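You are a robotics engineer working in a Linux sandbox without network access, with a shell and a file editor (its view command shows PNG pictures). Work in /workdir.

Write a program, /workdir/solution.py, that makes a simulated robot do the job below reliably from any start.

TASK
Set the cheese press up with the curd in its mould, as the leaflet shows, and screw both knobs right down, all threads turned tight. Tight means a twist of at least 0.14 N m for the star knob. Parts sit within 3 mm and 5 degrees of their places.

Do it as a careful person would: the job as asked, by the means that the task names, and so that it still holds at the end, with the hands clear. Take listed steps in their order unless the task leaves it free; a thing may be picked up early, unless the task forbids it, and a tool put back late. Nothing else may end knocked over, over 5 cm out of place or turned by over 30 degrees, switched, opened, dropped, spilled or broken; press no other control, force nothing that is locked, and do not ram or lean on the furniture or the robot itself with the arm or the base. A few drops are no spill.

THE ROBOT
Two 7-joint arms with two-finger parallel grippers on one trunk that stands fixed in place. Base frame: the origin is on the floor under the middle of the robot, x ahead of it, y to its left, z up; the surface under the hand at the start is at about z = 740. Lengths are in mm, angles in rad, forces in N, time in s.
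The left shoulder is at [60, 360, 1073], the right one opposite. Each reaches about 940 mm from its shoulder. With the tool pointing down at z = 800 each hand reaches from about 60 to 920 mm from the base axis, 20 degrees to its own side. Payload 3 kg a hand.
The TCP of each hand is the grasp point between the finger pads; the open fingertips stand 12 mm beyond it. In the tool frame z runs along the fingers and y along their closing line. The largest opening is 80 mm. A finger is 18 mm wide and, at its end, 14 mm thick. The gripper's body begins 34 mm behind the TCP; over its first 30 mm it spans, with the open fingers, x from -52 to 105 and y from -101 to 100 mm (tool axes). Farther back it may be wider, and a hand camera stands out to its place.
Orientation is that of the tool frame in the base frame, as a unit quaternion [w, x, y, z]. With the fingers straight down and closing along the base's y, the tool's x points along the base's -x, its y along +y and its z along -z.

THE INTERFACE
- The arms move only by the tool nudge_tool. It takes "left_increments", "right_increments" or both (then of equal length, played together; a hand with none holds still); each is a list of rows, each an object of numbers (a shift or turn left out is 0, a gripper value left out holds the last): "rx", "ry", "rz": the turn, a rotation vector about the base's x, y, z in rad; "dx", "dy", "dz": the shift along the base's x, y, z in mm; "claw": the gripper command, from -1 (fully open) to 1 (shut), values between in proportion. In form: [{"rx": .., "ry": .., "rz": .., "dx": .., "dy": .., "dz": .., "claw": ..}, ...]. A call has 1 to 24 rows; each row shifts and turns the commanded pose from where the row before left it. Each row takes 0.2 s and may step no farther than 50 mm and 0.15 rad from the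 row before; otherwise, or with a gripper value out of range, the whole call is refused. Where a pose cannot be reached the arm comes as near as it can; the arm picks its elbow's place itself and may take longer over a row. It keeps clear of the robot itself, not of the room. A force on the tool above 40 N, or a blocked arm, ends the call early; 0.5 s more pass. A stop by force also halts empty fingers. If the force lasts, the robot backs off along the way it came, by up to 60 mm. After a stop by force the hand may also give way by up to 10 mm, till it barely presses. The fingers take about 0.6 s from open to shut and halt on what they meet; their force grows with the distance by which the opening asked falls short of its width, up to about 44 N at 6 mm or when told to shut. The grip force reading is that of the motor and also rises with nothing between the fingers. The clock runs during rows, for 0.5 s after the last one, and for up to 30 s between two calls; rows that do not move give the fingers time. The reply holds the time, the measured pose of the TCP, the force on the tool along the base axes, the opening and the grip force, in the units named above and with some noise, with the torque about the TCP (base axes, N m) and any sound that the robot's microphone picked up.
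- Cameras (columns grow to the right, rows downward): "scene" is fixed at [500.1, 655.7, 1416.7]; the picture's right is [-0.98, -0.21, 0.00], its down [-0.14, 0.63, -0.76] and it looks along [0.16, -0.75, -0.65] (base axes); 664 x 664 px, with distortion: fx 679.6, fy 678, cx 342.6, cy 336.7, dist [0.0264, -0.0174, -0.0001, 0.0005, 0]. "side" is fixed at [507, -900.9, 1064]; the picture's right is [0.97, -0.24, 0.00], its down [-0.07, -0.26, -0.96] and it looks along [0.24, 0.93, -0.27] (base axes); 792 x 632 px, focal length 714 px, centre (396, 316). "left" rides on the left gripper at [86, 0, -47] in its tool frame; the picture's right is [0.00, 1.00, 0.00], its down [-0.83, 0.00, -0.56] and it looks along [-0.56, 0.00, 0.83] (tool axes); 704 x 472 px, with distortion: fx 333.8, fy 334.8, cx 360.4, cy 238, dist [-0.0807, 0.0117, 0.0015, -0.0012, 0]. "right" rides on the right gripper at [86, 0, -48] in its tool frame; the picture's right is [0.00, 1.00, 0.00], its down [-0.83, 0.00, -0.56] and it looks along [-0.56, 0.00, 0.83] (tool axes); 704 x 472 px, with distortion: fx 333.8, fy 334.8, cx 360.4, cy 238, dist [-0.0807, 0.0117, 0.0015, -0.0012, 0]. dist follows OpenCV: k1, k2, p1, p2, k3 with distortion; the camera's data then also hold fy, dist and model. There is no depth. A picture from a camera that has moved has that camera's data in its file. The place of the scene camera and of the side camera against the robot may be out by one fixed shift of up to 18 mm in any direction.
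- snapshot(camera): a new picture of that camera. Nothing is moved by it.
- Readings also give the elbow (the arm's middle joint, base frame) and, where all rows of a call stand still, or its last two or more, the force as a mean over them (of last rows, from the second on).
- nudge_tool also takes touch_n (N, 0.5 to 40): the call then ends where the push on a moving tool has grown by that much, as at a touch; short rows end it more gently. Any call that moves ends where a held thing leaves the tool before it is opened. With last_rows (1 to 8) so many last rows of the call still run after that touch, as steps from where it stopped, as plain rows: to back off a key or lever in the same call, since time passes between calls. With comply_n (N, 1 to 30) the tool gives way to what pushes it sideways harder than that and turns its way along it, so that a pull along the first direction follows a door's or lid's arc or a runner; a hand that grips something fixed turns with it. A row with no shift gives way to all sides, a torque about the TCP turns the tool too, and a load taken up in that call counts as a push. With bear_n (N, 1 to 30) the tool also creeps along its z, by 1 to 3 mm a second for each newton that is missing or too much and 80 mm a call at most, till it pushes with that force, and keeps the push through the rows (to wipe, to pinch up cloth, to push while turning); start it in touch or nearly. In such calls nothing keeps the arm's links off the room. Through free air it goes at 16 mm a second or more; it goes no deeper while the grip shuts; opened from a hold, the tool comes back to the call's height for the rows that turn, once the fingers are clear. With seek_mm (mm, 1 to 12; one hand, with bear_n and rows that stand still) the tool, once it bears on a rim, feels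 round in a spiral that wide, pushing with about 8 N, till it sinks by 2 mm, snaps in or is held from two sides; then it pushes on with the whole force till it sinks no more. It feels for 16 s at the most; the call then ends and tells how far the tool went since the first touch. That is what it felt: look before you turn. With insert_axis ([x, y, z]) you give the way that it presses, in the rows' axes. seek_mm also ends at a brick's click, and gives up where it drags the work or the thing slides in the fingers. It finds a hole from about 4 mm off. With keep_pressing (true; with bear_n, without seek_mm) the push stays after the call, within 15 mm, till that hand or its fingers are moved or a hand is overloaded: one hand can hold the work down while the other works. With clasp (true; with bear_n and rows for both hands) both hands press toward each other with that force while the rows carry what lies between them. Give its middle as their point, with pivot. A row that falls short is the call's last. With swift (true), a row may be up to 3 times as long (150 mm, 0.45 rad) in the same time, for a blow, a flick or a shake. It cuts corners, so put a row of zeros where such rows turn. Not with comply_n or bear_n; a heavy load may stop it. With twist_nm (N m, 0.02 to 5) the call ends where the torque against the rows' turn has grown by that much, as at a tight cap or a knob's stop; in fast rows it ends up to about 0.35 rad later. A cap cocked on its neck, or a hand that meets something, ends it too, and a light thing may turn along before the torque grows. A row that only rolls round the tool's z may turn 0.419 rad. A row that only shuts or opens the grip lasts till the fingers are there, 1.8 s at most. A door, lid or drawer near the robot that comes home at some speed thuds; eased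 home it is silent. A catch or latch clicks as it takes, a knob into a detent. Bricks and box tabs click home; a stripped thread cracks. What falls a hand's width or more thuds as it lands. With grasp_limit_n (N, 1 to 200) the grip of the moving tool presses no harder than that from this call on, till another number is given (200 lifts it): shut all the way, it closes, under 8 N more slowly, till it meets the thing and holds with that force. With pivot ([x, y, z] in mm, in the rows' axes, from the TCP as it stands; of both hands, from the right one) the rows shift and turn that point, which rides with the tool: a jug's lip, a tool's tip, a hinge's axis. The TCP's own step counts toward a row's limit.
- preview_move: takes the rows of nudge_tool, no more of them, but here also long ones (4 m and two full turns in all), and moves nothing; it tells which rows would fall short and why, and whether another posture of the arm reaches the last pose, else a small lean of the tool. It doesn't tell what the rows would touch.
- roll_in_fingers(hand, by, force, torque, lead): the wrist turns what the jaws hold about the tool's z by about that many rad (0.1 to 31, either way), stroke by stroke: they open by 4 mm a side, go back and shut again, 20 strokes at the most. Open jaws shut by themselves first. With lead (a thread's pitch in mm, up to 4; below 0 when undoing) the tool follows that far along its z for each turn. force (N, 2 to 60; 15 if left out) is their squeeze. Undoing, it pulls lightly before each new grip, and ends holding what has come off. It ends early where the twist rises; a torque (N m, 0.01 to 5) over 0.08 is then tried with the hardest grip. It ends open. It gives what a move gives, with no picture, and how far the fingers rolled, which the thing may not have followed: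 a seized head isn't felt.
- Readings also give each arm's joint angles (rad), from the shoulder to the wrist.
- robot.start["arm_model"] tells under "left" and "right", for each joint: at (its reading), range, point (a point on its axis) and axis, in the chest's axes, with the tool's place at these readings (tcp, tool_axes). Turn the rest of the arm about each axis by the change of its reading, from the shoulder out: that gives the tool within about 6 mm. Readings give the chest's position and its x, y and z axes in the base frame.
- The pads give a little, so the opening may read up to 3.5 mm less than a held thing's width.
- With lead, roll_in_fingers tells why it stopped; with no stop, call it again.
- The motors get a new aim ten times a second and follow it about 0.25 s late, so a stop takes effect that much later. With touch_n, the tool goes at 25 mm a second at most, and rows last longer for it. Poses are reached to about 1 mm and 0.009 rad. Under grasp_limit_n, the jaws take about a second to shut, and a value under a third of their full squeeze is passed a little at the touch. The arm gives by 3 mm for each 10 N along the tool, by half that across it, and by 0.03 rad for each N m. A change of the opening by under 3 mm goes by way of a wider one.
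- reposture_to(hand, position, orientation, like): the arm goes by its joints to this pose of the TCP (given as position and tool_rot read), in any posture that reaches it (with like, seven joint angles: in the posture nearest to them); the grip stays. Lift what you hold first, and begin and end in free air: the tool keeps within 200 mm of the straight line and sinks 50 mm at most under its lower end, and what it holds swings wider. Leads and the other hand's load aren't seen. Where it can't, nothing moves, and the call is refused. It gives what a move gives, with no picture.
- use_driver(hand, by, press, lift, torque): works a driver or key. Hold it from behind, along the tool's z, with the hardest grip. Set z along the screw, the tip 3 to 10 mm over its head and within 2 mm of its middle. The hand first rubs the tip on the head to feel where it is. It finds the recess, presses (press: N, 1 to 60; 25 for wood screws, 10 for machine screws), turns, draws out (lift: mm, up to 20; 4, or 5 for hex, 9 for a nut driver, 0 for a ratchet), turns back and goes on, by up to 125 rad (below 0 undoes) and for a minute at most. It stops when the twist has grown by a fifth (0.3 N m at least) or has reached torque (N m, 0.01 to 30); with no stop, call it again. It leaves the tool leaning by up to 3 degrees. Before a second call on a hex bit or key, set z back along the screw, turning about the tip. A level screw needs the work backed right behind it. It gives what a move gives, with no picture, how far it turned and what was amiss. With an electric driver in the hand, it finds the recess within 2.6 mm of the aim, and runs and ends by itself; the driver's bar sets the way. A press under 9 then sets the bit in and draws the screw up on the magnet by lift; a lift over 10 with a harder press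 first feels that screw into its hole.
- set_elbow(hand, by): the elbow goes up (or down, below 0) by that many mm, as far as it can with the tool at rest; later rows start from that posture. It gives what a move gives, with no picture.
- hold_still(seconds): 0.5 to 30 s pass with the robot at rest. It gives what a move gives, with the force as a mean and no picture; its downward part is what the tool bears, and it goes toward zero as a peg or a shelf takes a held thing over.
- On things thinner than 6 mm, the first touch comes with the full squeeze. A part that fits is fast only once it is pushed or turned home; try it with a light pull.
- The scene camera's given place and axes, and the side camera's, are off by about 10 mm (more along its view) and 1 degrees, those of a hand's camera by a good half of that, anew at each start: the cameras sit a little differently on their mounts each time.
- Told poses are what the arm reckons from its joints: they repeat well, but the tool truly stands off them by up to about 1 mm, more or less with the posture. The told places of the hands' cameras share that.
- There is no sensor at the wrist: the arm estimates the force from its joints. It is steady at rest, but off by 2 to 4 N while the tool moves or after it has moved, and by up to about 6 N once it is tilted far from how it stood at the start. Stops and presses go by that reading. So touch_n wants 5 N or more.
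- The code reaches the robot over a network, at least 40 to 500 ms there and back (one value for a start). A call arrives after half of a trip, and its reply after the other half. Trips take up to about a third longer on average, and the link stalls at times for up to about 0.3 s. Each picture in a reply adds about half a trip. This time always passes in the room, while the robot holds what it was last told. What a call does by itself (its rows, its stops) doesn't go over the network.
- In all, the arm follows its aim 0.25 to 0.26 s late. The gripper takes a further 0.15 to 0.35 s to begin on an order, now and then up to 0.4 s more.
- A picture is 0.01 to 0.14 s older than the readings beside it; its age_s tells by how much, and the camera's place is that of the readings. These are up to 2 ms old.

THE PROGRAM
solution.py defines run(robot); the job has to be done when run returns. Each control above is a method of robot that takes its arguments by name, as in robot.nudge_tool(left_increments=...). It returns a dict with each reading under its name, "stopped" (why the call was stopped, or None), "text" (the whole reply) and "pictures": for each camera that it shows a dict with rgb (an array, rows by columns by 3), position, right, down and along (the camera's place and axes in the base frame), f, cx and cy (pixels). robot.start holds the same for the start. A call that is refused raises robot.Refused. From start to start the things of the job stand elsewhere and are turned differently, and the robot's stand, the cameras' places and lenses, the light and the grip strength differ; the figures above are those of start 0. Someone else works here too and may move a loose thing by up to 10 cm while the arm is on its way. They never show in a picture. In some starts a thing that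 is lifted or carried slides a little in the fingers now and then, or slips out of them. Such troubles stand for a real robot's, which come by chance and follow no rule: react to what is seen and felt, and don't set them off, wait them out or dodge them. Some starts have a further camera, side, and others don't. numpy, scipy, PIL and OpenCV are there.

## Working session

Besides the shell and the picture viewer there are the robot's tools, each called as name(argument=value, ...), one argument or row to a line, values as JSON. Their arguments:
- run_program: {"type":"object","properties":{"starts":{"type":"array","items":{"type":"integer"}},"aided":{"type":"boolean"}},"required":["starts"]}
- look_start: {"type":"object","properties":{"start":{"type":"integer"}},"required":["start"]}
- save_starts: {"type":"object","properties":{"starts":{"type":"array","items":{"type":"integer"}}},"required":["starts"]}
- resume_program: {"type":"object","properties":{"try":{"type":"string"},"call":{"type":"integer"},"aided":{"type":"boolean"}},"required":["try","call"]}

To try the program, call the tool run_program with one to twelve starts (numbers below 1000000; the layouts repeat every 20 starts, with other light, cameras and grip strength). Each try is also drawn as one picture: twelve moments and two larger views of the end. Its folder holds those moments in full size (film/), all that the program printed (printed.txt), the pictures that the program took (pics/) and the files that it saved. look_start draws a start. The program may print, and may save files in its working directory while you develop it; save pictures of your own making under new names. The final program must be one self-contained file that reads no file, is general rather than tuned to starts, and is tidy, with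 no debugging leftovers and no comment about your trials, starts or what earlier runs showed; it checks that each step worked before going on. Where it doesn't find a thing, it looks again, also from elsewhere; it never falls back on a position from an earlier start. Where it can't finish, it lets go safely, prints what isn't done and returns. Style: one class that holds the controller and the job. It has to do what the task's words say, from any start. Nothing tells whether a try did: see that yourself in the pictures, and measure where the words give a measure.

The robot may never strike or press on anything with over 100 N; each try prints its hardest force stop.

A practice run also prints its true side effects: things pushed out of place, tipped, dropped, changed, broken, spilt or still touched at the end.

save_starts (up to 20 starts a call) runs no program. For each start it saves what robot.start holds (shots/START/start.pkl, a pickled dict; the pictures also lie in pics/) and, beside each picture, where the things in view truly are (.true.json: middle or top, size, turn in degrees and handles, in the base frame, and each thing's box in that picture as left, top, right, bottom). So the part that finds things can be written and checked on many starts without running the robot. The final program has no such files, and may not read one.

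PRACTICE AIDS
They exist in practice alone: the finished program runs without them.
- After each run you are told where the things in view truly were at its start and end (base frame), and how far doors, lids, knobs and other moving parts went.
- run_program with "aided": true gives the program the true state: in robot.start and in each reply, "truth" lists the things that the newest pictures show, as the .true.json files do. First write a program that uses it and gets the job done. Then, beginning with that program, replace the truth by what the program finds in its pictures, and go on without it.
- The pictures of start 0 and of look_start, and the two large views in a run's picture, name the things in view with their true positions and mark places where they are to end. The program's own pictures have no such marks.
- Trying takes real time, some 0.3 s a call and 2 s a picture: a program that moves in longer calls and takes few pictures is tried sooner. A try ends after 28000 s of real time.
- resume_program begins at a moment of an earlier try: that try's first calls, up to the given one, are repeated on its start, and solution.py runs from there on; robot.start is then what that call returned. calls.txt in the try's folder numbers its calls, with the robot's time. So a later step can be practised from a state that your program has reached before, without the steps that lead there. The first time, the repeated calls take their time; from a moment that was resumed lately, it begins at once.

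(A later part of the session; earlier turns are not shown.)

run_program(
  starts=[95,94,88,91,97,99,80,83,85,87,93,90],
)

```text
start 95: the program ran to its end; ended at 1678 s after 802 calls; force stops 0; side effects: none; picture: runs/018_start95/film.png
truly, at the start (base frame, mm): cheese press base middle [686.0, 75.0, 843.0], turned 7.0 degrees; whey tray middle [800.0, 387.0, 757.0], turned -92.0 degrees; cheese mould middle [839.0, 234.0, 780.0], turned 126.0 degrees; fresh curd middle [677.0, 417.0, 772.0], turned -92.0 degrees; cheese follower middle [597.0, 226.0, 758.0], turned 26.0 degrees; pusher block middle [599.0, 464.0, 757.0], turned 113.0 degrees; oak pressure bar middle [688.0, -419.0, 749.0], turned 21.0 degrees; red cross bar middle [845.0, -222.0, 754.0], turned -174.0 degrees; press spring middle [783.0, -112.0, 763.0], turned -5.0 degrees; brass collar middle [585.0, -116.0, 744.0], turned -155.0 degrees; press spring middle [873.0, 33.0, 755.0], turned 57.0 degrees; brass collar middle [819.0, -107.0, 752.0], turned -5.0 degrees; star knob middle [695.0, -74.0, 749.0], turned -145.0 degrees; star knob middle [610.0, -240.0, 750.0], turned -22.0 degrees; cheese mould board middle [750.0, 333.0, 744.0], turned -92.0 degrees; press spring board middle [750.0, -215.0, 750.0], turned -90.0 degrees
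truly, at the end (base frame, mm): cheese press base middle [645.0, -9.0, 843.0], turned -8.0 degrees; whey tray middle [643.0, -20.0, 773.0], turned -9.0 degrees; cheese mould middle [645.0, -9.0, 800.0], turned 89.0 degrees; fresh curd middle [644.0, -9.0, 792.0], turned -130.0 degrees; cheese follower middle [644.0, -9.0, 830.0], turned 7.0 degrees; pusher block middle [644.0, -9.0, 841.0], turned 56.0 degrees; oak pressure bar middle [644.0, -9.0, 868.0], turned -8.0 degrees; red cross bar middle [645.0, -9.0, 913.0], turned -7.0 degrees; press spring middle [566.0, 2.0, 892.0], turned -84.0 degrees; brass collar middle [565.0, 2.0, 923.0], turned 176.0 degrees; press spring middle [724.0, -20.0, 892.0], turned 60.0 degrees; brass collar middle [724.0, -20.0, 923.0], turned -142.0 degrees; star knob middle [566.0, 2.0, 939.0], turned -161.0 degrees; star knob middle [724.0, -20.0, 939.0], turned 58.0 degrees; orange t-shirt middle [670.0, 611.0, 751.0], its own corners (two of the hem, then the upper outer ends) [[790.0, 635.0, 753.0], [788.0, 570.0, 749.0], [702.0, 541.0, 749.0], [703.0, 684.0, 751.0]], the middle of its top edge [795.0, 614.0, 748.0], 27% lying open; cheese mould board middle [750.0, 333.0, 744.0], turned -92.0 degrees
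The press is set up and both knobs are tight.

start 94: the program ran to its end; ended at 1887 s after 923 calls; force stops 0; side effects: none; picture: runs/018_start94/film.png
truly, at the start (base frame, mm): cheese press base middle [767.0, 158.0, 843.0], turned -93.0 degrees; whey tray middle [835.0, 508.0, 757.0], turned 87.0 degrees; cheese mould middle [809.0, 339.0, 780.0], turned -68.0 degrees; fresh curd middle [649.0, 522.0, 772.0], turned -85.0 degrees; cheese follower middle [584.0, 234.0, 754.0], turned -33.0 degrees; pusher block middle [615.0, 142.0, 757.0], turned 122.0 degrees; oak pressure bar middle [887.0, -175.0, 756.0], turned 81.0 degrees; red cross bar middle [563.0, 8.0, 746.0], turned -74.0 degrees; press spring middle [819.0, -118.0, 763.0], turned 167.0 degrees; brass collar middle [877.0, 59.0, 744.0], turned -143.0 degrees; press spring middle [656.0, -29.0, 763.0], turned 19.0 degrees; brass collar middle [665.0, -274.0, 744.0], turned 125.0 degrees; star knob middle [622.0, -130.0, 757.0], turned 2.0 degrees; star knob middle [794.0, -190.0, 757.0], turned -158.0 degrees; press spring board middle [750.0, -115.0, 750.0], turned -90.0 degrees; cheese mould board middle [730.0, 447.0, 744.0], turned -85.0 degrees
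truly, at the end (base frame, mm): cheese press base middle [751.0, 220.0, 843.0], turned 173.0 degrees; whey tray middle [752.0, 231.0, 773.0], turned 173.0 degrees; cheese mould middle [751.0, 220.0, 800.0], turned -65.0 degrees; fresh curd middle [750.0, 219.0, 792.0], turned -142.0 degrees; cheese follower middle [751.0, 220.0, 830.0], turned 0.0 degrees; pusher block middle [750.0, 220.0, 841.0], turned 94.0 degrees; oak pressure bar middle [750.0, 220.0, 868.0], turned -7.0 degrees; red cross bar middle [751.0, 220.0, 913.0], turned -7.0 degrees; press spring middle [671.0, 230.0, 892.0], turned -110.0 degrees; brass collar middle [830.0, 211.0, 923.0], turned -70.0 degrees; press spring middle [829.0, 210.0, 892.0], turned -68.0 degrees; brass collar middle [672.0, 230.0, 923.0], turned -22.0 degrees; star knob middle [830.0, 211.0, 939.0], turned 147.0 degrees; star knob middle [671.0, 230.0, 939.0], turned -40.0 degrees; orange t-shirt middle [671.0, 711.0, 751.0], its own corners (two of the hem, then the upper outer ends) [[790.0, 735.0, 753.0], [788.0, 669.0, 749.0], [702.0, 641.0, 749.0], [703.0, 784.0, 751.0]], the middle of its top edge [796.0, 714.0, 748.0], 27% lying open; cheese mould board middle [730.0, 447.0, 744.0], turned -85.0 degrees
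Setback: the pusher is not where it was
The press is set up and both knobs are tight.

start 88: the program ran to its end; ended at 1547 s after 822 calls; force stops 0; side effects: none; picture: runs/018_start88/film.png
truly, at the start (base frame, mm): cheese press base middle [718.0, 5.0, 843.0], turned 92.0 degrees; whey tray middle [579.0, 237.0, 753.0], turned -110.0 degrees; cheese mould middle [720.0, 178.0, 780.0], turned -133.0 degrees; fresh curd middle [675.0, 377.0, 772.0], turned -90.0 degrees; cheese follower middle [817.0, 206.0, 762.0], turned -38.0 degrees; pusher block middle [603.0, 390.0, 757.0], turned 78.0 degrees; oak pressure bar middle [890.0, -316.0, 756.0], turned 129.0 degrees; red cross bar middle [773.0, -262.0, 754.0], turned -93.0 degrees; press spring middle [865.0, -92.0, 755.0], turned 111.0 degrees; brass collar middle [651.0, -252.0, 752.0], turned 29.0 degrees; press spring middle [552.0, -280.0, 755.0], turned 58.0 degrees; brass collar middle [693.0, -419.0, 744.0], turned 129.0 degrees; star knob middle [572.0, -204.0, 749.0], turned 116.0 degrees; star knob middle [626.0, -319.0, 757.0], turned 11.0 degrees; cheese mould board middle [750.0, 295.0, 744.0], turned -90.0 degrees; cheese press leaflet middle [1000.0, 31.0, 873.0], turned -92.0 degrees
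truly, at the end (base frame, mm): cheese press base middle [648.0, -19.0, 843.0], turned 20.0 degrees; whey tray middle [651.0, -29.0, 773.0], turned 20.0 degrees; cheese mould middle [647.0, -19.0, 800.0], turned -153.0 degrees; fresh curd middle [647.0, -19.0, 792.0], turned -110.0 degrees; cheese follower middle [647.0, -19.0, 830.0], turned 91.0 degrees; pusher block middle [646.0, -18.0, 841.0], turned 58.0 degrees; oak pressure bar middle [648.0, -19.0, 868.0], turned 20.0 degrees; red cross bar middle [648.0, -19.0, 913.0], turned -160.0 degrees; press spring middle [724.0, 8.0, 892.0], turned 61.0 degrees; brass collar middle [572.0, -46.0, 923.0], turned 49.0 degrees; press spring middle [573.0, -46.0, 892.0], turned 98.0 degrees; brass collar middle [723.0, 8.0, 923.0], turned -150.0 degrees; star knob middle [572.0, -46.0, 939.0], turned 128.0 degrees; star knob middle [723.0, 8.0, 939.0], turned 60.0 degrees; orange t-shirt middle [671.0, 561.0, 751.0], its own corners (two of the hem, then the upper outer ends) [[790.0, 585.0, 753.0], [788.0, 519.0, 749.0], [702.0, 491.0, 749.0], [703.0, 634.0, 751.0]], the middle of its top edge [796.0, 564.0, 748.0], 27% lying open
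Setback: the base was not where it had been
The press is set up and both knobs are tight.

start 91: the program ran to its end; ended at 1041 s after 395 calls; force stops 0; side effects: none; picture: runs/018_start91/film.png
truly, at the start (base frame, mm): cheese press base middle [785.0, -83.0, 843.0], turned 97.0 degrees; whey tray middle [906.0, 281.0, 754.0], turned 74.0 degrees; cheese mould middle [843.0, 117.0, 780.0], turned 24.0 degrees; fresh curd middle [675.0, 277.0, 772.0], turned -90.0 degrees; cheese follower middle [608.0, 156.0, 759.0], turned 144.0 degrees; pusher block middle [618.0, -177.0, 757.0], turned 144.0 degrees; oak pressure bar middle [670.0, -526.0, 749.0], turned -3.0 degrees; red cross bar middle [785.0, -365.0, 754.0], turned -90.0 degrees; press spring middle [859.0, -227.0, 755.0], turned -160.0 degrees; brass collar middle [820.0, -492.0, 744.0], turned 117.0 degrees; press spring middle [672.0, -232.0, 755.0], turned 114.0 degrees; brass collar middle [926.0, -346.0, 744.0], turned 85.0 degrees; star knob middle [566.0, -289.0, 749.0], turned -70.0 degrees; star knob middle [643.0, -374.0, 757.0], turned 145.0 degrees; press spring board middle [750.0, -365.0, 750.0], turned -90.0 degrees; cheese mould board middle [750.0, 195.0, 744.0], turned -90.0 degrees
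truly, at the end (base frame, mm): cheese press base middle [785.0, -83.0, 843.0], turned 97.0 degrees; whey tray middle [971.0, 209.0, 749.0], turned 74.0 degrees; cheese mould middle [767.0, 126.0, 780.0], turned 95.0 degrees; fresh curd middle [675.0, 277.0, 772.0], turned -90.0 degrees; cheese follower middle [608.0, 156.0, 759.0], turned 144.0 degrees; pusher block middle [571.0, -360.0, 757.0], turned 123.0 degrees; oak pressure bar middle [670.0, -526.0, 749.0], turned -3.0 degrees; red cross bar middle [785.0, -365.0, 754.0], turned -90.0 degrees; press spring middle [691.0, -440.0, 763.0], turned 26.0 degrees; brass collar middle [820.0, -492.0, 744.0], turned 117.0 degrees; press spring middle [650.0, -319.0, 763.0], turned 106.0 degrees; brass collar middle [926.0, -346.0, 744.0], turned 85.0 degrees; star knob middle [566.0, -289.0, 749.0], turned -70.0 degrees; star knob middle [643.0, -374.0, 757.0], turned 145.0 degrees; orange t-shirt middle [670.0, 461.0, 751.0], its own corners (two of the hem, then the upper outer ends) [[790.0, 485.0, 753.0], [788.0, 420.0, 749.0], [702.0, 391.0, 749.0], [703.0, 534.0, 751.0]], the middle of its top edge [795.0, 464.0, 748.0], 27% lying open; press spring board middle [750.0, -365.0, 750.0], turned -90.0 degrees
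Setback: the tray is not where it was
Setback: the left arm was stopped: stopped in row 24 (left hand): the held thing left the tool; the commanded pose is now the measured one
Setback: the mould is not where it was
Setback: the tray is not where it was
Setback: the tray is not where it was
Setback: the tray is not where it was
Setback: the tray is not where it was
Setback: the tray is not where it was
Setback: the tray is not where it was
Setback: the tray is not where it was
Setback: the tray is not where it was
Setback: the tray is not where it was
Not done: fit the tray, fit the mould, fit the curd, fit the follower, fit the pusher, fit the oak bar, fit the spring, fit the spring, fit the red bar, fit the collar, fit the collar, fit the knob, fit the knob, screw a knob down, screw a knob down

start 97: the program ran to its end; ended at 1596 s after 868 calls; force stops 0; side effects: none; picture: runs/018_start97/film.png
truly, at the start (base frame, mm): cheese press base middle [765.0, -39.0, 843.0], turned -88.0 degrees; whey tray middle [729.0, 202.0, 757.0], turned 119.0 degrees; cheese mould middle [874.0, 136.0, 778.0], turned 89.0 degrees; fresh curd middle [575.0, 271.0, 764.0], turned -123.0 degrees; cheese follower middle [596.0, 60.0, 754.0], turned 39.0 degrees; pusher block middle [877.0, 32.0, 757.0], turned 166.0 degrees; oak pressure bar middle [905.0, -348.0, 755.0], turned 147.0 degrees; red cross bar middle [785.0, -315.0, 754.0], turned -90.0 degrees; press spring middle [557.0, -380.0, 755.0], turned -62.0 degrees; brass collar middle [788.0, -181.0, 744.0], turned -5.0 degrees; press spring middle [582.0, -424.0, 755.0], turned -176.0 degrees; brass collar middle [625.0, -191.0, 749.0], turned -71.0 degrees; star knob middle [561.0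, -272.0, 749.0], turned -140.0 degrees; star knob middle [665.0, -310.0, 757.0], turned 44.0 degrees; press spring board middle [750.0, -315.0, 750.0], turned -90.0 degrees
truly, at the end (base frame, mm): cheese press base middle [661.0, -43.0, 843.0], turned -32.0 degrees; whey tray middle [656.0, -53.0, 773.0], turned -31.0 degrees; cheese mould middle [661.0, -44.0, 800.0], turned 16.0 degrees; fresh curd middle [661.0, -44.0, 792.0], turned -54.0 degrees; cheese follower middle [662.0, -45.0, 830.0], turned -3.0 degrees; pusher block middle [663.0, -45.0, 841.0], turned -37.0 degrees; oak pressure bar middle [661.0, -42.0, 868.0], turned -32.0 degrees; red cross bar middle [661.0, -43.0, 913.0], turned 148.0 degrees; press spring middle [593.0, -1.0, 892.0], turned -11.0 degrees; brass collar middle [729.0, -85.0, 923.0], turned -88.0 degrees; press spring middle [729.0, -85.0, 892.0], turned -118.0 degrees; brass collar middle [593.0, -1.0, 923.0], turned -125.0 degrees; star knob middle [593.0, -1.0, 939.0], turned -107.0 degrees; star knob middle [729.0, -85.0, 939.0], turned 53.0 degrees; orange t-shirt middle [670.0, 511.0, 751.0], its own corners (two of the hem, then the upper outer ends) [[790.0, 535.0, 753.0], [788.0, 470.0, 749.0], [702.0, 441.0, 749.0], [703.0, 584.0, 751.0]], the middle of its top edge [795.0, 514.0, 748.0], 27% lying open
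The press is set up and both knobs are tight.

start 99: the program ran to its end; ended at 2068 s after 1066 calls; force stops 0; side effects: press curd on the floor; picture: runs/018_start99/film.png
truly, at the start (base frame, mm): cheese press base middle [759.0, 12.0, 843.0], turned 64.0 degrees; whey tray middle [914.0, 300.0, 754.0], turned 91.0 degrees; cheese mould middle [701.0, 202.0, 780.0], turned 47.0 degrees; fresh curd middle [675.0, 377.0, 772.0], turned -90.0 degrees; cheese follower middle [598.0, 282.0, 758.0], turned -4.0 degrees; pusher block middle [590.0, 63.0, 757.0], turned -76.0 degrees; oak pressure bar middle [893.0, -350.0, 754.0], turned 91.0 degrees; red cross bar middle [785.0, -265.0, 754.0], turned -90.0 degrees; press spring middle [611.0, -101.0, 755.0], turned 111.0 degrees; brass collar middle [675.0, -247.0, 752.0], turned -90.0 degrees; press spring middle [737.0, -423.0, 755.0], turned -173.0 degrees; brass collar middle [604.0, -377.0, 744.0], turned 8.0 degrees; star knob middle [570.0, -152.0, 749.0], turned -149.0 degrees; star knob middle [570.0, -285.0, 749.0], turned -109.0 degrees; press spring board middle [750.0, -265.0, 750.0], turned -90.0 degrees; cheese mould board middle [750.0, 295.0, 744.0], turned -90.0 degrees
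truly, at the end (base frame, mm): cheese press base middle [759.0, 12.0, 843.0], turned 64.0 degrees; whey tray middle [769.0, 7.0, 773.0], turned 64.0 degrees; cheese mould middle [760.0, 12.0, 800.0], turned -99.0 degrees; fresh curd middle [291.0, 203.0, 24.0], turned -94.0 degrees; cheese follower middle [598.0, 282.0, 758.0], turned -4.0 degrees; pusher block middle [590.0, 63.0, 757.0], turned -76.0 degrees; oak pressure bar middle [893.0, -350.0, 754.0], turned 91.0 degrees; red cross bar middle [785.0, -265.0, 754.0], turned -90.0 degrees; press spring middle [611.0, -101.0, 755.0], turned 111.0 degrees; brass collar middle [675.0, -247.0, 752.0], turned -90.0 degrees; press spring middle [737.0, -423.0, 755.0], turned -173.0 degrees; brass collar middle [604.0, -377.0, 744.0], turned 8.0 degrees; star knob middle [570.0, -152.0, 749.0], turned -149.0 degrees; star knob middle [570.0, -285.0, 749.0], turned -109.0 degrees; orange t-shirt middle [670.0, 561.0, 751.0], its own corners (two of the hem, then the upper outer ends) [[790.0, 585.0, 753.0], [788.0, 520.0, 749.0], [702.0, 491.0, 749.0], [703.0, 634.0, 751.0]], the middle of its top edge [795.0, 564.0, 748.0], 27% lying open
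Setback: the left arm was stopped: stopped in row 15 (left hand): the held thing left the tool; the commanded pose is now the measured one
Setback: the curd is not where it was
Setback: the curd is nowhere to be seen
Setback: the curd is nowhere to be seen
Setback: the curd is nowhere to be seen
Setback: the curd is nowhere to be seen
Setback: the curd is nowhere to be seen
Setback: the curd is nowhere to be seen
Setback: the curd is nowhere to be seen
Setback: the curd is nowhere to be seen
Setback: the curd is nowhere to be seen
Setback: the curd is nowhere to be seen
Setback: the curd is nowhere to be seen
Setback: the curd is nowhere to be seen
Setback: the curd is nowhere to be seen
Setback: the curd is nowhere to be seen
Setback: the curd is nowhere to be seen
Setback: the curd is nowhere to be seen
Setback: the curd is nowhere to be seen
Setback: the curd is nowhere to be seen
Setback: the curd is nowhere to be seen
Setback: the curd is nowhere to be seen
Setback: the curd is nowhere to be seen
Setback: the curd is nowhere to be seen
Setback: the curd is nowhere to be seen
Setback: the curd is nowhere to be seen
Setback: the curd is nowhere to be seen
Setback: the curd is nowhere to be seen
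Setback: the curd is nowhere to be seen
Not done: fit the curd, fit the follower, fit the pusher, fit the oak bar, fit the spring, fit the spring, fit the red bar, fit the collar, fit the collar, fit the knob, fit the knob, screw a knob down, screw a knob down

start 80: the program ran to its end; ended at 1428 s after 823 calls; force stops 0; side effects: none; picture: runs/018_start80/film.png
truly, at the start (base frame, mm): cheese press base middle [603.0, -19.0, 843.0], turned 90.0 degrees; whey tray middle [799.0, 290.0, 757.0], turned -92.0 degrees; cheese mould middle [858.0, 148.0, 780.0], turned 25.0 degrees; fresh curd middle [676.0, 321.0, 772.0], turned -92.0 degrees; cheese follower middle [568.0, 177.0, 754.0], turned -90.0 degrees; pusher block middle [797.0, 57.0, 757.0], turned -50.0 degrees; oak pressure bar middle [922.0, -325.0, 755.0], turned -175.0 degrees; red cross bar middle [785.0, -315.0, 754.0], turned -90.0 degrees; press spring middle [836.0, -440.0, 755.0], turned -116.0 degrees; brass collar middle [672.0, -203.0, 752.0], turned -93.0 degrees; press spring middle [565.0, -230.0, 755.0], turned 175.0 degrees; brass collar middle [718.0, -263.0, 752.0], turned 156.0 degrees; star knob middle [570.0, -176.0, 749.0], turned -163.0 degrees; star knob middle [611.0, -274.0, 750.0], turned 174.0 degrees; cheese mould board middle [749.0, 237.0, 744.0], turned -92.0 degrees; press spring board middle [750.0, -315.0, 750.0], turned -90.0 degrees
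truly, at the end (base frame, mm): cheese press base middle [603.0, -18.0, 843.0], turned 90.0 degrees; whey tray middle [614.0, -18.0, 773.0], turned 90.0 degrees; cheese mould middle [603.0, -18.0, 800.0], turned 145.0 degrees; fresh curd middle [603.0, -18.0, 792.0], turned -142.0 degrees; cheese follower middle [603.0, -17.0, 830.0], turned -131.0 degrees; pusher block middle [603.0, -17.0, 841.0], turned -30.0 degrees; oak pressure bar middle [603.0, -18.0, 868.0], turned 90.0 degrees; red cross bar middle [603.0, -19.0, 913.0], turned -90.0 degrees; press spring middle [603.0, 61.0, 892.0], turned 135.0 degrees; brass collar middle [603.0, -99.0, 923.0], turned 176.0 degrees; press spring middle [603.0, -98.0, 892.0], turned -155.0 degrees; brass collar middle [603.0, 61.0, 923.0], turned 157.0 degrees; star knob middle [603.0, -98.0, 939.0], turned -49.0 degrees; star knob middle [603.0, 62.0, 939.0], turned -73.0 degrees; orange t-shirt middle [671.0, 511.0, 751.0], its own corners (two of the hem, then the upper outer ends) [[790.0, 535.0, 753.0], [788.0, 469.0, 749.0], [702.0, 441.0, 749.0], [703.0, 584.0, 751.0]], the middle of its top edge [796.0, 514.0, 748.0], 27% lying open
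Setback: the follower is not where it was
The press is set up and both knobs are tight.

start 83: the program ran to its end; ended at 1963 s after 1071 calls; force stops 0; side effects: none; picture: runs/018_start83/film.png
truly, at the start (base frame, mm): cheese press base middle [771.0, -96.0, 843.0], turned -89.0 degrees; whey tray middle [898.0, 259.0, 755.0], turned 102.0 degrees; cheese mould middle [766.0, 143.0, 780.0], turned -9.0 degrees; fresh curd middle [568.0, 303.0, 764.0], turned 74.0 degrees; cheese follower middle [587.0, 16.0, 754.0], turned -153.0 degrees; pusher block middle [604.0, 160.0, 762.0], turned -50.0 degrees; oak pressure bar middle [919.0, -434.0, 755.0], turned -147.0 degrees; red cross bar middle [785.0, -367.0, 754.0], turned -90.0 degrees; press spring middle [557.0, -328.0, 755.0], turned 67.0 degrees; brass collar middle [564.0, -281.0, 744.0], turned 110.0 degrees; press spring middle [553.0, -110.0, 755.0], turned 147.0 degrees; brass collar middle [696.0, -521.0, 744.0], turned -107.0 degrees; star knob middle [601.0, -215.0, 749.0], turned -147.0 degrees; star knob middle [635.0, -386.0, 757.0], turned -36.0 degrees; cheese mould board middle [746.0, 206.0, 744.0], turned -92.0 degrees; press spring board middle [750.0, -367.0, 750.0], turned -90.0 degrees
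truly, at the end (base frame, mm): cheese press base middle [771.0, -96.0, 843.0], turned -89.0 degrees; whey tray middle [761.0, -96.0, 773.0], turned -88.0 degrees; cheese mould middle [772.0, -95.0, 800.0], turned 3.0 degrees; fresh curd middle [774.0, -96.0, 792.0], turned 64.0 degrees; cheese follower middle [587.0, 16.0, 754.0], turned -153.0 degrees; pusher block middle [604.0, 160.0, 762.0], turned -50.0 degrees; oak pressure bar middle [919.0, -434.0, 755.0], turned -147.0 degrees; red cross bar middle [785.0, -367.0, 754.0], turned -90.0 degrees; press spring middle [557.0, -328.0, 755.0], turned 67.0 degrees; brass collar middle [564.0, -281.0, 744.0], turned 110.0 degrees; press spring middle [553.0, -110.0, 755.0], turned 147.0 degrees; brass collar middle [696.0, -521.0, 744.0], turned -107.0 degrees; star knob middle [601.0, -215.0, 749.0], turned -147.0 degrees; star knob middle [635.0, -386.0, 757.0], turned -36.0 degrees; orange t-shirt middle [671.0, 461.0, 751.0], its own corners (two of the hem, then the upper outer ends) [[790.0, 485.0, 753.0], [788.0, 419.0, 749.0], [702.0, 391.0, 749.0], [703.0, 534.0, 751.0]], the middle of its top edge [796.0, 464.0, 748.0], 27% lying open; press spring board middle [750.0, -367.0, 750.0], turned -90.0 degrees
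Setback: the curd is not where it was
Setback: the curd is not down on its seat
Setback: the curd is not where it was
Setback: the curd is nowhere to be seen
Setback: the curd is nowhere to be seen
Setback: the curd is nowhere to be seen
Setback: the curd is nowhere to be seen
Setback: the curd is nowhere to be seen
Setback: the curd is nowhere to be seen
Setback: the curd is nowhere to be seen
Setback: the curd is nowhere to be seen
Setback: the curd is nowhere to be seen
Setback: the curd is nowhere to be seen
Setback: the curd is nowhere to be seen
Setback: the curd is nowhere to be seen
Setback: the curd is nowhere to be seen
Setback: the curd is nowhere to be seen
Setback: the curd is nowhere to be seen
Setback: the curd is nowhere to be seen
Setback: the curd is nowhere to be seen
Setback: the curd is nowhere to be seen
Setback: the curd is nowhere to be seen
Setback: the curd is nowhere to be seen
Setback: the curd is nowhere to be seen
Setback: the curd is nowhere to be seen
Setback: the curd is nowhere to be seen
Not done: fit the curd, fit the follower, fit the pusher, fit the oak bar, fit the spring, fit the spring, fit the red bar, fit the collar, fit the collar, fit the knob, fit the knob, screw a knob down, screw a knob down

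start 85: the program ran to its end; ended at 1529 s after 747 calls; force stops 0; side effects: none; picture: runs/018_start85/film.png
truly, at the start (base frame, mm): cheese press base middle [695.0, -115.0, 843.0], turned 36.0 degrees; whey tray middle [812.0, 215.0, 757.0], turned 0.0 degrees; cheese mould middle [843.0, 92.0, 780.0], turned 26.0 degrees; fresh curd middle [660.0, 235.0, 772.0], turned -85.0 degrees; cheese follower middle [694.0, 87.0, 762.0], turned -82.0 degrees; pusher block middle [598.0, 151.0, 757.0], turned 159.0 degrees; oak pressure bar middle [852.0, -410.0, 757.0], turned -90.0 degrees; red cross bar middle [787.0, -410.0, 754.0], turned -90.0 degrees; press spring middle [678.0, -485.0, 763.0], turned -11.0 degrees; brass collar middle [746.0, -552.0, 744.0], turned 71.0 degrees; press spring middle [797.0, -560.0, 755.0], turned -87.0 degrees; brass collar middle [560.0, -515.0, 744.0], turned 157.0 degrees; star knob middle [734.0, -273.0, 749.0], turned -80.0 degrees; star knob middle [578.0, -406.0, 749.0], turned -83.0 degrees; cheese mould board middle [741.0, 159.0, 744.0], turned -85.0 degrees; orange t-shirt middle [670.0, 411.0, 751.0], its own corners (two of the hem, then the upper outer ends) [[790.0, 435.0, 753.0], [788.0, 370.0, 749.0], [702.0, 341.0, 749.0], [703.0, 484.0, 751.0]], the middle of its top edge [795.0, 414.0, 748.0], 27% lying open
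truly, at the end (base frame, mm): cheese press base middle [695.0, -114.0, 843.0], turned 36.0 degrees; whey tray middle [702.0, -122.0, 773.0], turned 36.0 degrees; cheese mould middle [695.0, -113.0, 800.0], turned 23.0 degrees; fresh curd middle [695.0, -113.0, 792.0], turned 113.0 degrees; cheese follower middle [695.0, -114.0, 830.0], turned 154.0 degrees; pusher block middle [695.0, -114.0, 841.0], turned 125.0 degrees; oak pressure bar middle [695.0, -114.0, 868.0], turned -144.0 degrees; red cross bar middle [695.0, -114.0, 913.0], turned 36.0 degrees; press spring middle [631.0, -160.0, 892.0], turned 55.0 degrees; brass collar middle [759.0, -67.0, 923.0], turned 174.0 degrees; press spring middle [760.0, -66.0, 892.0], turned 58.0 degrees; brass collar middle [630.0, -161.0, 923.0], turned -166.0 degrees; star knob middle [630.0, -161.0, 939.0], turned 1.0 degrees; star knob middle [760.0, -67.0, 939.0], turned -61.0 degrees; orange t-shirt middle [670.0, 411.0, 751.0], its own corners (two of the hem, then the upper outer ends) [[790.0, 435.0, 753.0], [788.0, 370.0, 749.0], [702.0, 341.0, 749.0], [703.0, 484.0, 751.0]], the middle of its top edge [795.0, 414.0, 748.0], 27% lying open; press spring board middle [753.0, -408.0, 750.0], turned -91.0 degrees
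The press is set up and both knobs are tight.

start 87: the program ran to its end; ended at 2085 s after 957 calls; force stops 0; side effects: none; picture: runs/018_start87/film.png
truly, at the start (base frame, mm): cheese press base middle [795.0, 54.0, 843.0], turned -82.0 degrees; whey tray middle [827.0, 395.0, 757.0], turned -103.0 degrees; cheese mould middle [748.0, 233.0, 780.0], turned 106.0 degrees; fresh curd middle [675.0, 427.0, 772.0], turned -90.0 degrees; cheese follower middle [578.0, 403.0, 754.0], turned -61.0 degrees; pusher block middle [584.0, 163.0, 757.0], turned -19.0 degrees; oak pressure bar middle [792.0, -160.0, 757.0], turned 3.0 degrees; red cross bar middle [763.0, -310.0, 754.0], turned -90.0 degrees; press spring middle [603.0, 78.0, 755.0], turned -75.0 degrees; brass collar middle [826.0, -347.0, 744.0], turned 85.0 degrees; press spring middle [673.0, -378.0, 755.0], turned 19.0 degrees; brass collar middle [681.0, -261.0, 752.0], turned 89.0 degrees; star knob middle [574.0, -161.0, 749.0], turned -74.0 degrees; star knob middle [563.0, -363.0, 749.0], turned -173.0 degrees; press spring board middle [750.0, -215.0, 750.0], turned -90.0 degrees; cheese mould board middle [750.0, 345.0, 744.0], turned -90.0 degrees
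truly, at the end (base frame, mm): cheese press base middle [795.0, 53.0, 843.0], turned -82.0 degrees; whey tray middle [783.0, 52.0, 773.0], turned -83.0 degrees; cheese mould middle [794.0, 54.0, 800.0], turned 113.0 degrees; fresh curd middle [793.0, 54.0, 792.0], turned -142.0 degrees; cheese follower middle [794.0, 54.0, 830.0], turned -40.0 degrees; pusher block middle [794.0, 53.0, 841.0], turned -11.0 degrees; oak pressure bar middle [794.0, 53.0, 868.0], turned -82.0 degrees; red cross bar middle [794.0, 52.0, 913.0], turned 98.0 degrees; press spring middle [783.0, 132.0, 892.0], turned -177.0 degrees; brass collar middle [806.0, -26.0, 923.0], turned -176.0 degrees; press spring middle [805.0, -26.0, 892.0], turned -16.0 degrees; brass collar middle [784.0, 132.0, 923.0], turned -76.0 degrees; star knob middle [784.0, 132.0, 939.0], turned -52.0 degrees; star knob middle [805.0, -26.0, 939.0], turned 47.0 degrees; orange t-shirt middle [671.0, 611.0, 751.0], its own corners (two of the hem, then the upper outer ends) [[790.0, 635.0, 753.0], [788.0, 569.0, 749.0], [702.0, 541.0, 749.0], [703.0, 684.0, 751.0]], the middle of its top edge [796.0, 614.0, 748.0], 27% lying open; cheese mould board middle [750.0, 345.0, 744.0], turned -90.0 degrees
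Setback: the right arm was stopped: stopped in row 5 (right hand): the held thing left the tool; the commanded pose is now the measured one
Setback: the oak bar is not where it was
Setback: the spring is not down on its seat
Setback: the right arm was stopped: stopped in row 9 (right hand): the held thing left the tool; the commanded pose is now the measured one
Setback: the red bar is not where it was
The press is set up and both knobs are tight.

start 93: the program ran to its end; ended at 1588 s after 902 calls; force stops 0; side effects: none; picture: runs/018_start93/film.png
truly, at the start (base frame, mm): cheese press base middle [755.0, 1.0, 843.0], turned -177.0 degrees; whey tray middle [808.0, 417.0, 757.0], turned -93.0 degrees; cheese mould middle [766.0, 243.0, 780.0], turned -166.0 degrees; fresh curd middle [686.0, 449.0, 772.0], turned -93.0 degrees; cheese follower middle [607.0, 358.0, 758.0], turned -41.0 degrees; pusher block middle [632.0, 159.0, 757.0], turned 57.0 degrees; oak pressure bar middle [912.0, -204.0, 755.0], turned -4.0 degrees; red cross bar middle [576.0, 24.0, 746.0], turned 113.0 degrees; press spring middle [796.0, -355.0, 755.0], turned 137.0 degrees; brass collar middle [570.0, -182.0, 744.0], turned -145.0 degrees; press spring middle [809.0, 101.0, 755.0], turned 172.0 degrees; brass collar middle [665.0, -224.0, 752.0], turned -91.0 degrees; star knob middle [720.0, -287.0, 757.0], turned -85.0 degrees; star knob middle [582.0, -311.0, 749.0], turned 155.0 degrees; press spring board middle [750.0, -215.0, 750.0], turned -90.0 degrees; cheese mould board middle [757.0, 364.0, 744.0], turned -93.0 degrees
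truly, at the end (base frame, mm): cheese press base middle [756.0, 2.0, 843.0], turned -177.0 degrees; whey tray middle [756.0, 13.0, 773.0], turned -176.0 degrees; cheese mould middle [756.0, 2.0, 800.0], turned 167.0 degrees; fresh curd middle [756.0, 3.0, 792.0], turned 111.0 degrees; cheese follower middle [756.0, 2.0, 830.0], turned 108.0 degrees; pusher block middle [756.0, 2.0, 841.0], turned -130.0 degrees; oak pressure bar middle [755.0, 2.0, 868.0], turned 3.0 degrees; red cross bar middle [755.0, 2.0, 913.0], turned -177.0 degrees; press spring middle [676.0, -3.0, 892.0], turned -155.0 degrees; brass collar middle [676.0, -3.0, 923.0], turned -139.0 degrees; press spring middle [836.0, 6.0, 892.0], turned -142.0 degrees; brass collar middle [836.0, 7.0, 923.0], turned 102.0 degrees; star knob middle [836.0, 6.0, 939.0], turned 113.0 degrees; star knob middle [676.0, -3.0, 939.0], turned -174.0 degrees; orange t-shirt middle [671.0, 611.0, 751.0], its own corners (two of the hem, then the upper outer ends) [[790.0, 635.0, 753.0], [788.0, 569.0, 749.0], [702.0, 541.0, 749.0], [703.0, 684.0, 751.0]], the middle of its top edge [796.0, 614.0, 748.0], 27% lying open; cheese mould board middle [757.0, 364.0, 744.0], turned -93.0 degrees
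Setback: the right arm was stopped: stopped in row 2 (right hand): the held thing left the tool; the commanded pose is now the measured one
Setback: the red bar is not where it was
The press is set up and both knobs are tight.

start 90: the program ran to its end; ended at 1578 s after 827 calls; force stops 0; side effects: none; picture: runs/018_start90/film.png
truly, at the start (base frame, mm): cheese press base middle [778.0, 22.0, 843.0], turned 89.0 degrees; whey tray middle [887.0, 378.0, 756.0], turned -159.0 degrees; cheese mould middle [855.0, 223.0, 780.0], turned -30.0 degrees; fresh curd middle [578.0, 306.0, 764.0], turned 149.0 degrees; cheese follower middle [588.0, 87.0, 754.0], turned -158.0 degrees; pusher block middle [584.0, 166.0, 757.0], turned 16.0 degrees; oak pressure bar middle [592.0, -207.0, 753.0], turned 98.0 degrees; red cross bar middle [675.0, -428.0, 746.0], turned -24.0 degrees; press spring middle [690.0, -172.0, 763.0], turned -9.0 degrees; brass collar middle [710.0, -249.0, 752.0], turned 30.0 degrees; press spring middle [778.0, -173.0, 763.0], turned 100.0 degrees; brass collar middle [612.0, -66.0, 744.0], turned 19.0 degrees; star knob middle [660.0, -225.0, 757.0], turned -90.0 degrees; star knob middle [793.0, -278.0, 757.0], turned 100.0 degrees; cheese mould board middle [752.0, 299.0, 744.0], turned -89.0 degrees; press spring board middle [750.0, -265.0, 750.0], turned -90.0 degrees
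truly, at the end (base frame, mm): cheese press base middle [779.0, 21.0, 843.0], turned 89.0 degrees; whey tray middle [789.0, 21.0, 773.0], turned 89.0 degrees; cheese mould middle [779.0, 22.0, 800.0], turned -80.0 degrees; fresh curd middle [779.0, 22.0, 792.0], turned 176.0 degrees; cheese follower middle [779.0, 22.0, 830.0], turned -178.0 degrees; pusher block middle [779.0, 22.0, 841.0], turned 15.0 degrees; oak pressure bar middle [779.0, 21.0, 868.0], turned 89.0 degrees; red cross bar middle [779.0, 22.0, 913.0], turned -91.0 degrees; press spring middle [780.0, 101.0, 892.0], turned 60.0 degrees; brass collar middle [780.0, 101.0, 923.0], turned -131.0 degrees; press spring middle [778.0, -59.0, 892.0], turned -143.0 degrees; brass collar middle [778.0, -59.0, 923.0], turned 168.0 degrees; star knob middle [777.0, -59.0, 939.0], turned 99.0 degrees; star knob middle [780.0, 101.0, 939.0], turned 59.0 degrees; orange t-shirt middle [670.0, 561.0, 751.0], its own corners (two of the hem, then the upper outer ends) [[790.0, 585.0, 753.0], [788.0, 520.0, 749.0], [702.0, 491.0, 749.0], [703.0, 634.0, 751.0]], the middle of its top edge [795.0, 564.0, 748.0], 27% lying open
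Setback: the knob does not go in
The press is set up and both knobs are tight.
```

```bash
cd /workdir; wc -l src/*.py; ls runs | tail -20
```

```text
    76 src/a_geom.py
   163 src/b_models.py
   217 src/c_vision.py
   398 src/d_detect.py
   591 src/e_plan.py
   581 src/f_job.py
   137 src/z_debug.py
  2163 total
015_start79
016_start61
016_start77
016_start79
017_start60
017_start61
017_start62
017_start69
018_start80
018_start83
018_start85
018_start87
018_start88
018_start90
018_start91
018_start93
018_start94
018_start95
018_start97
018_start99
```

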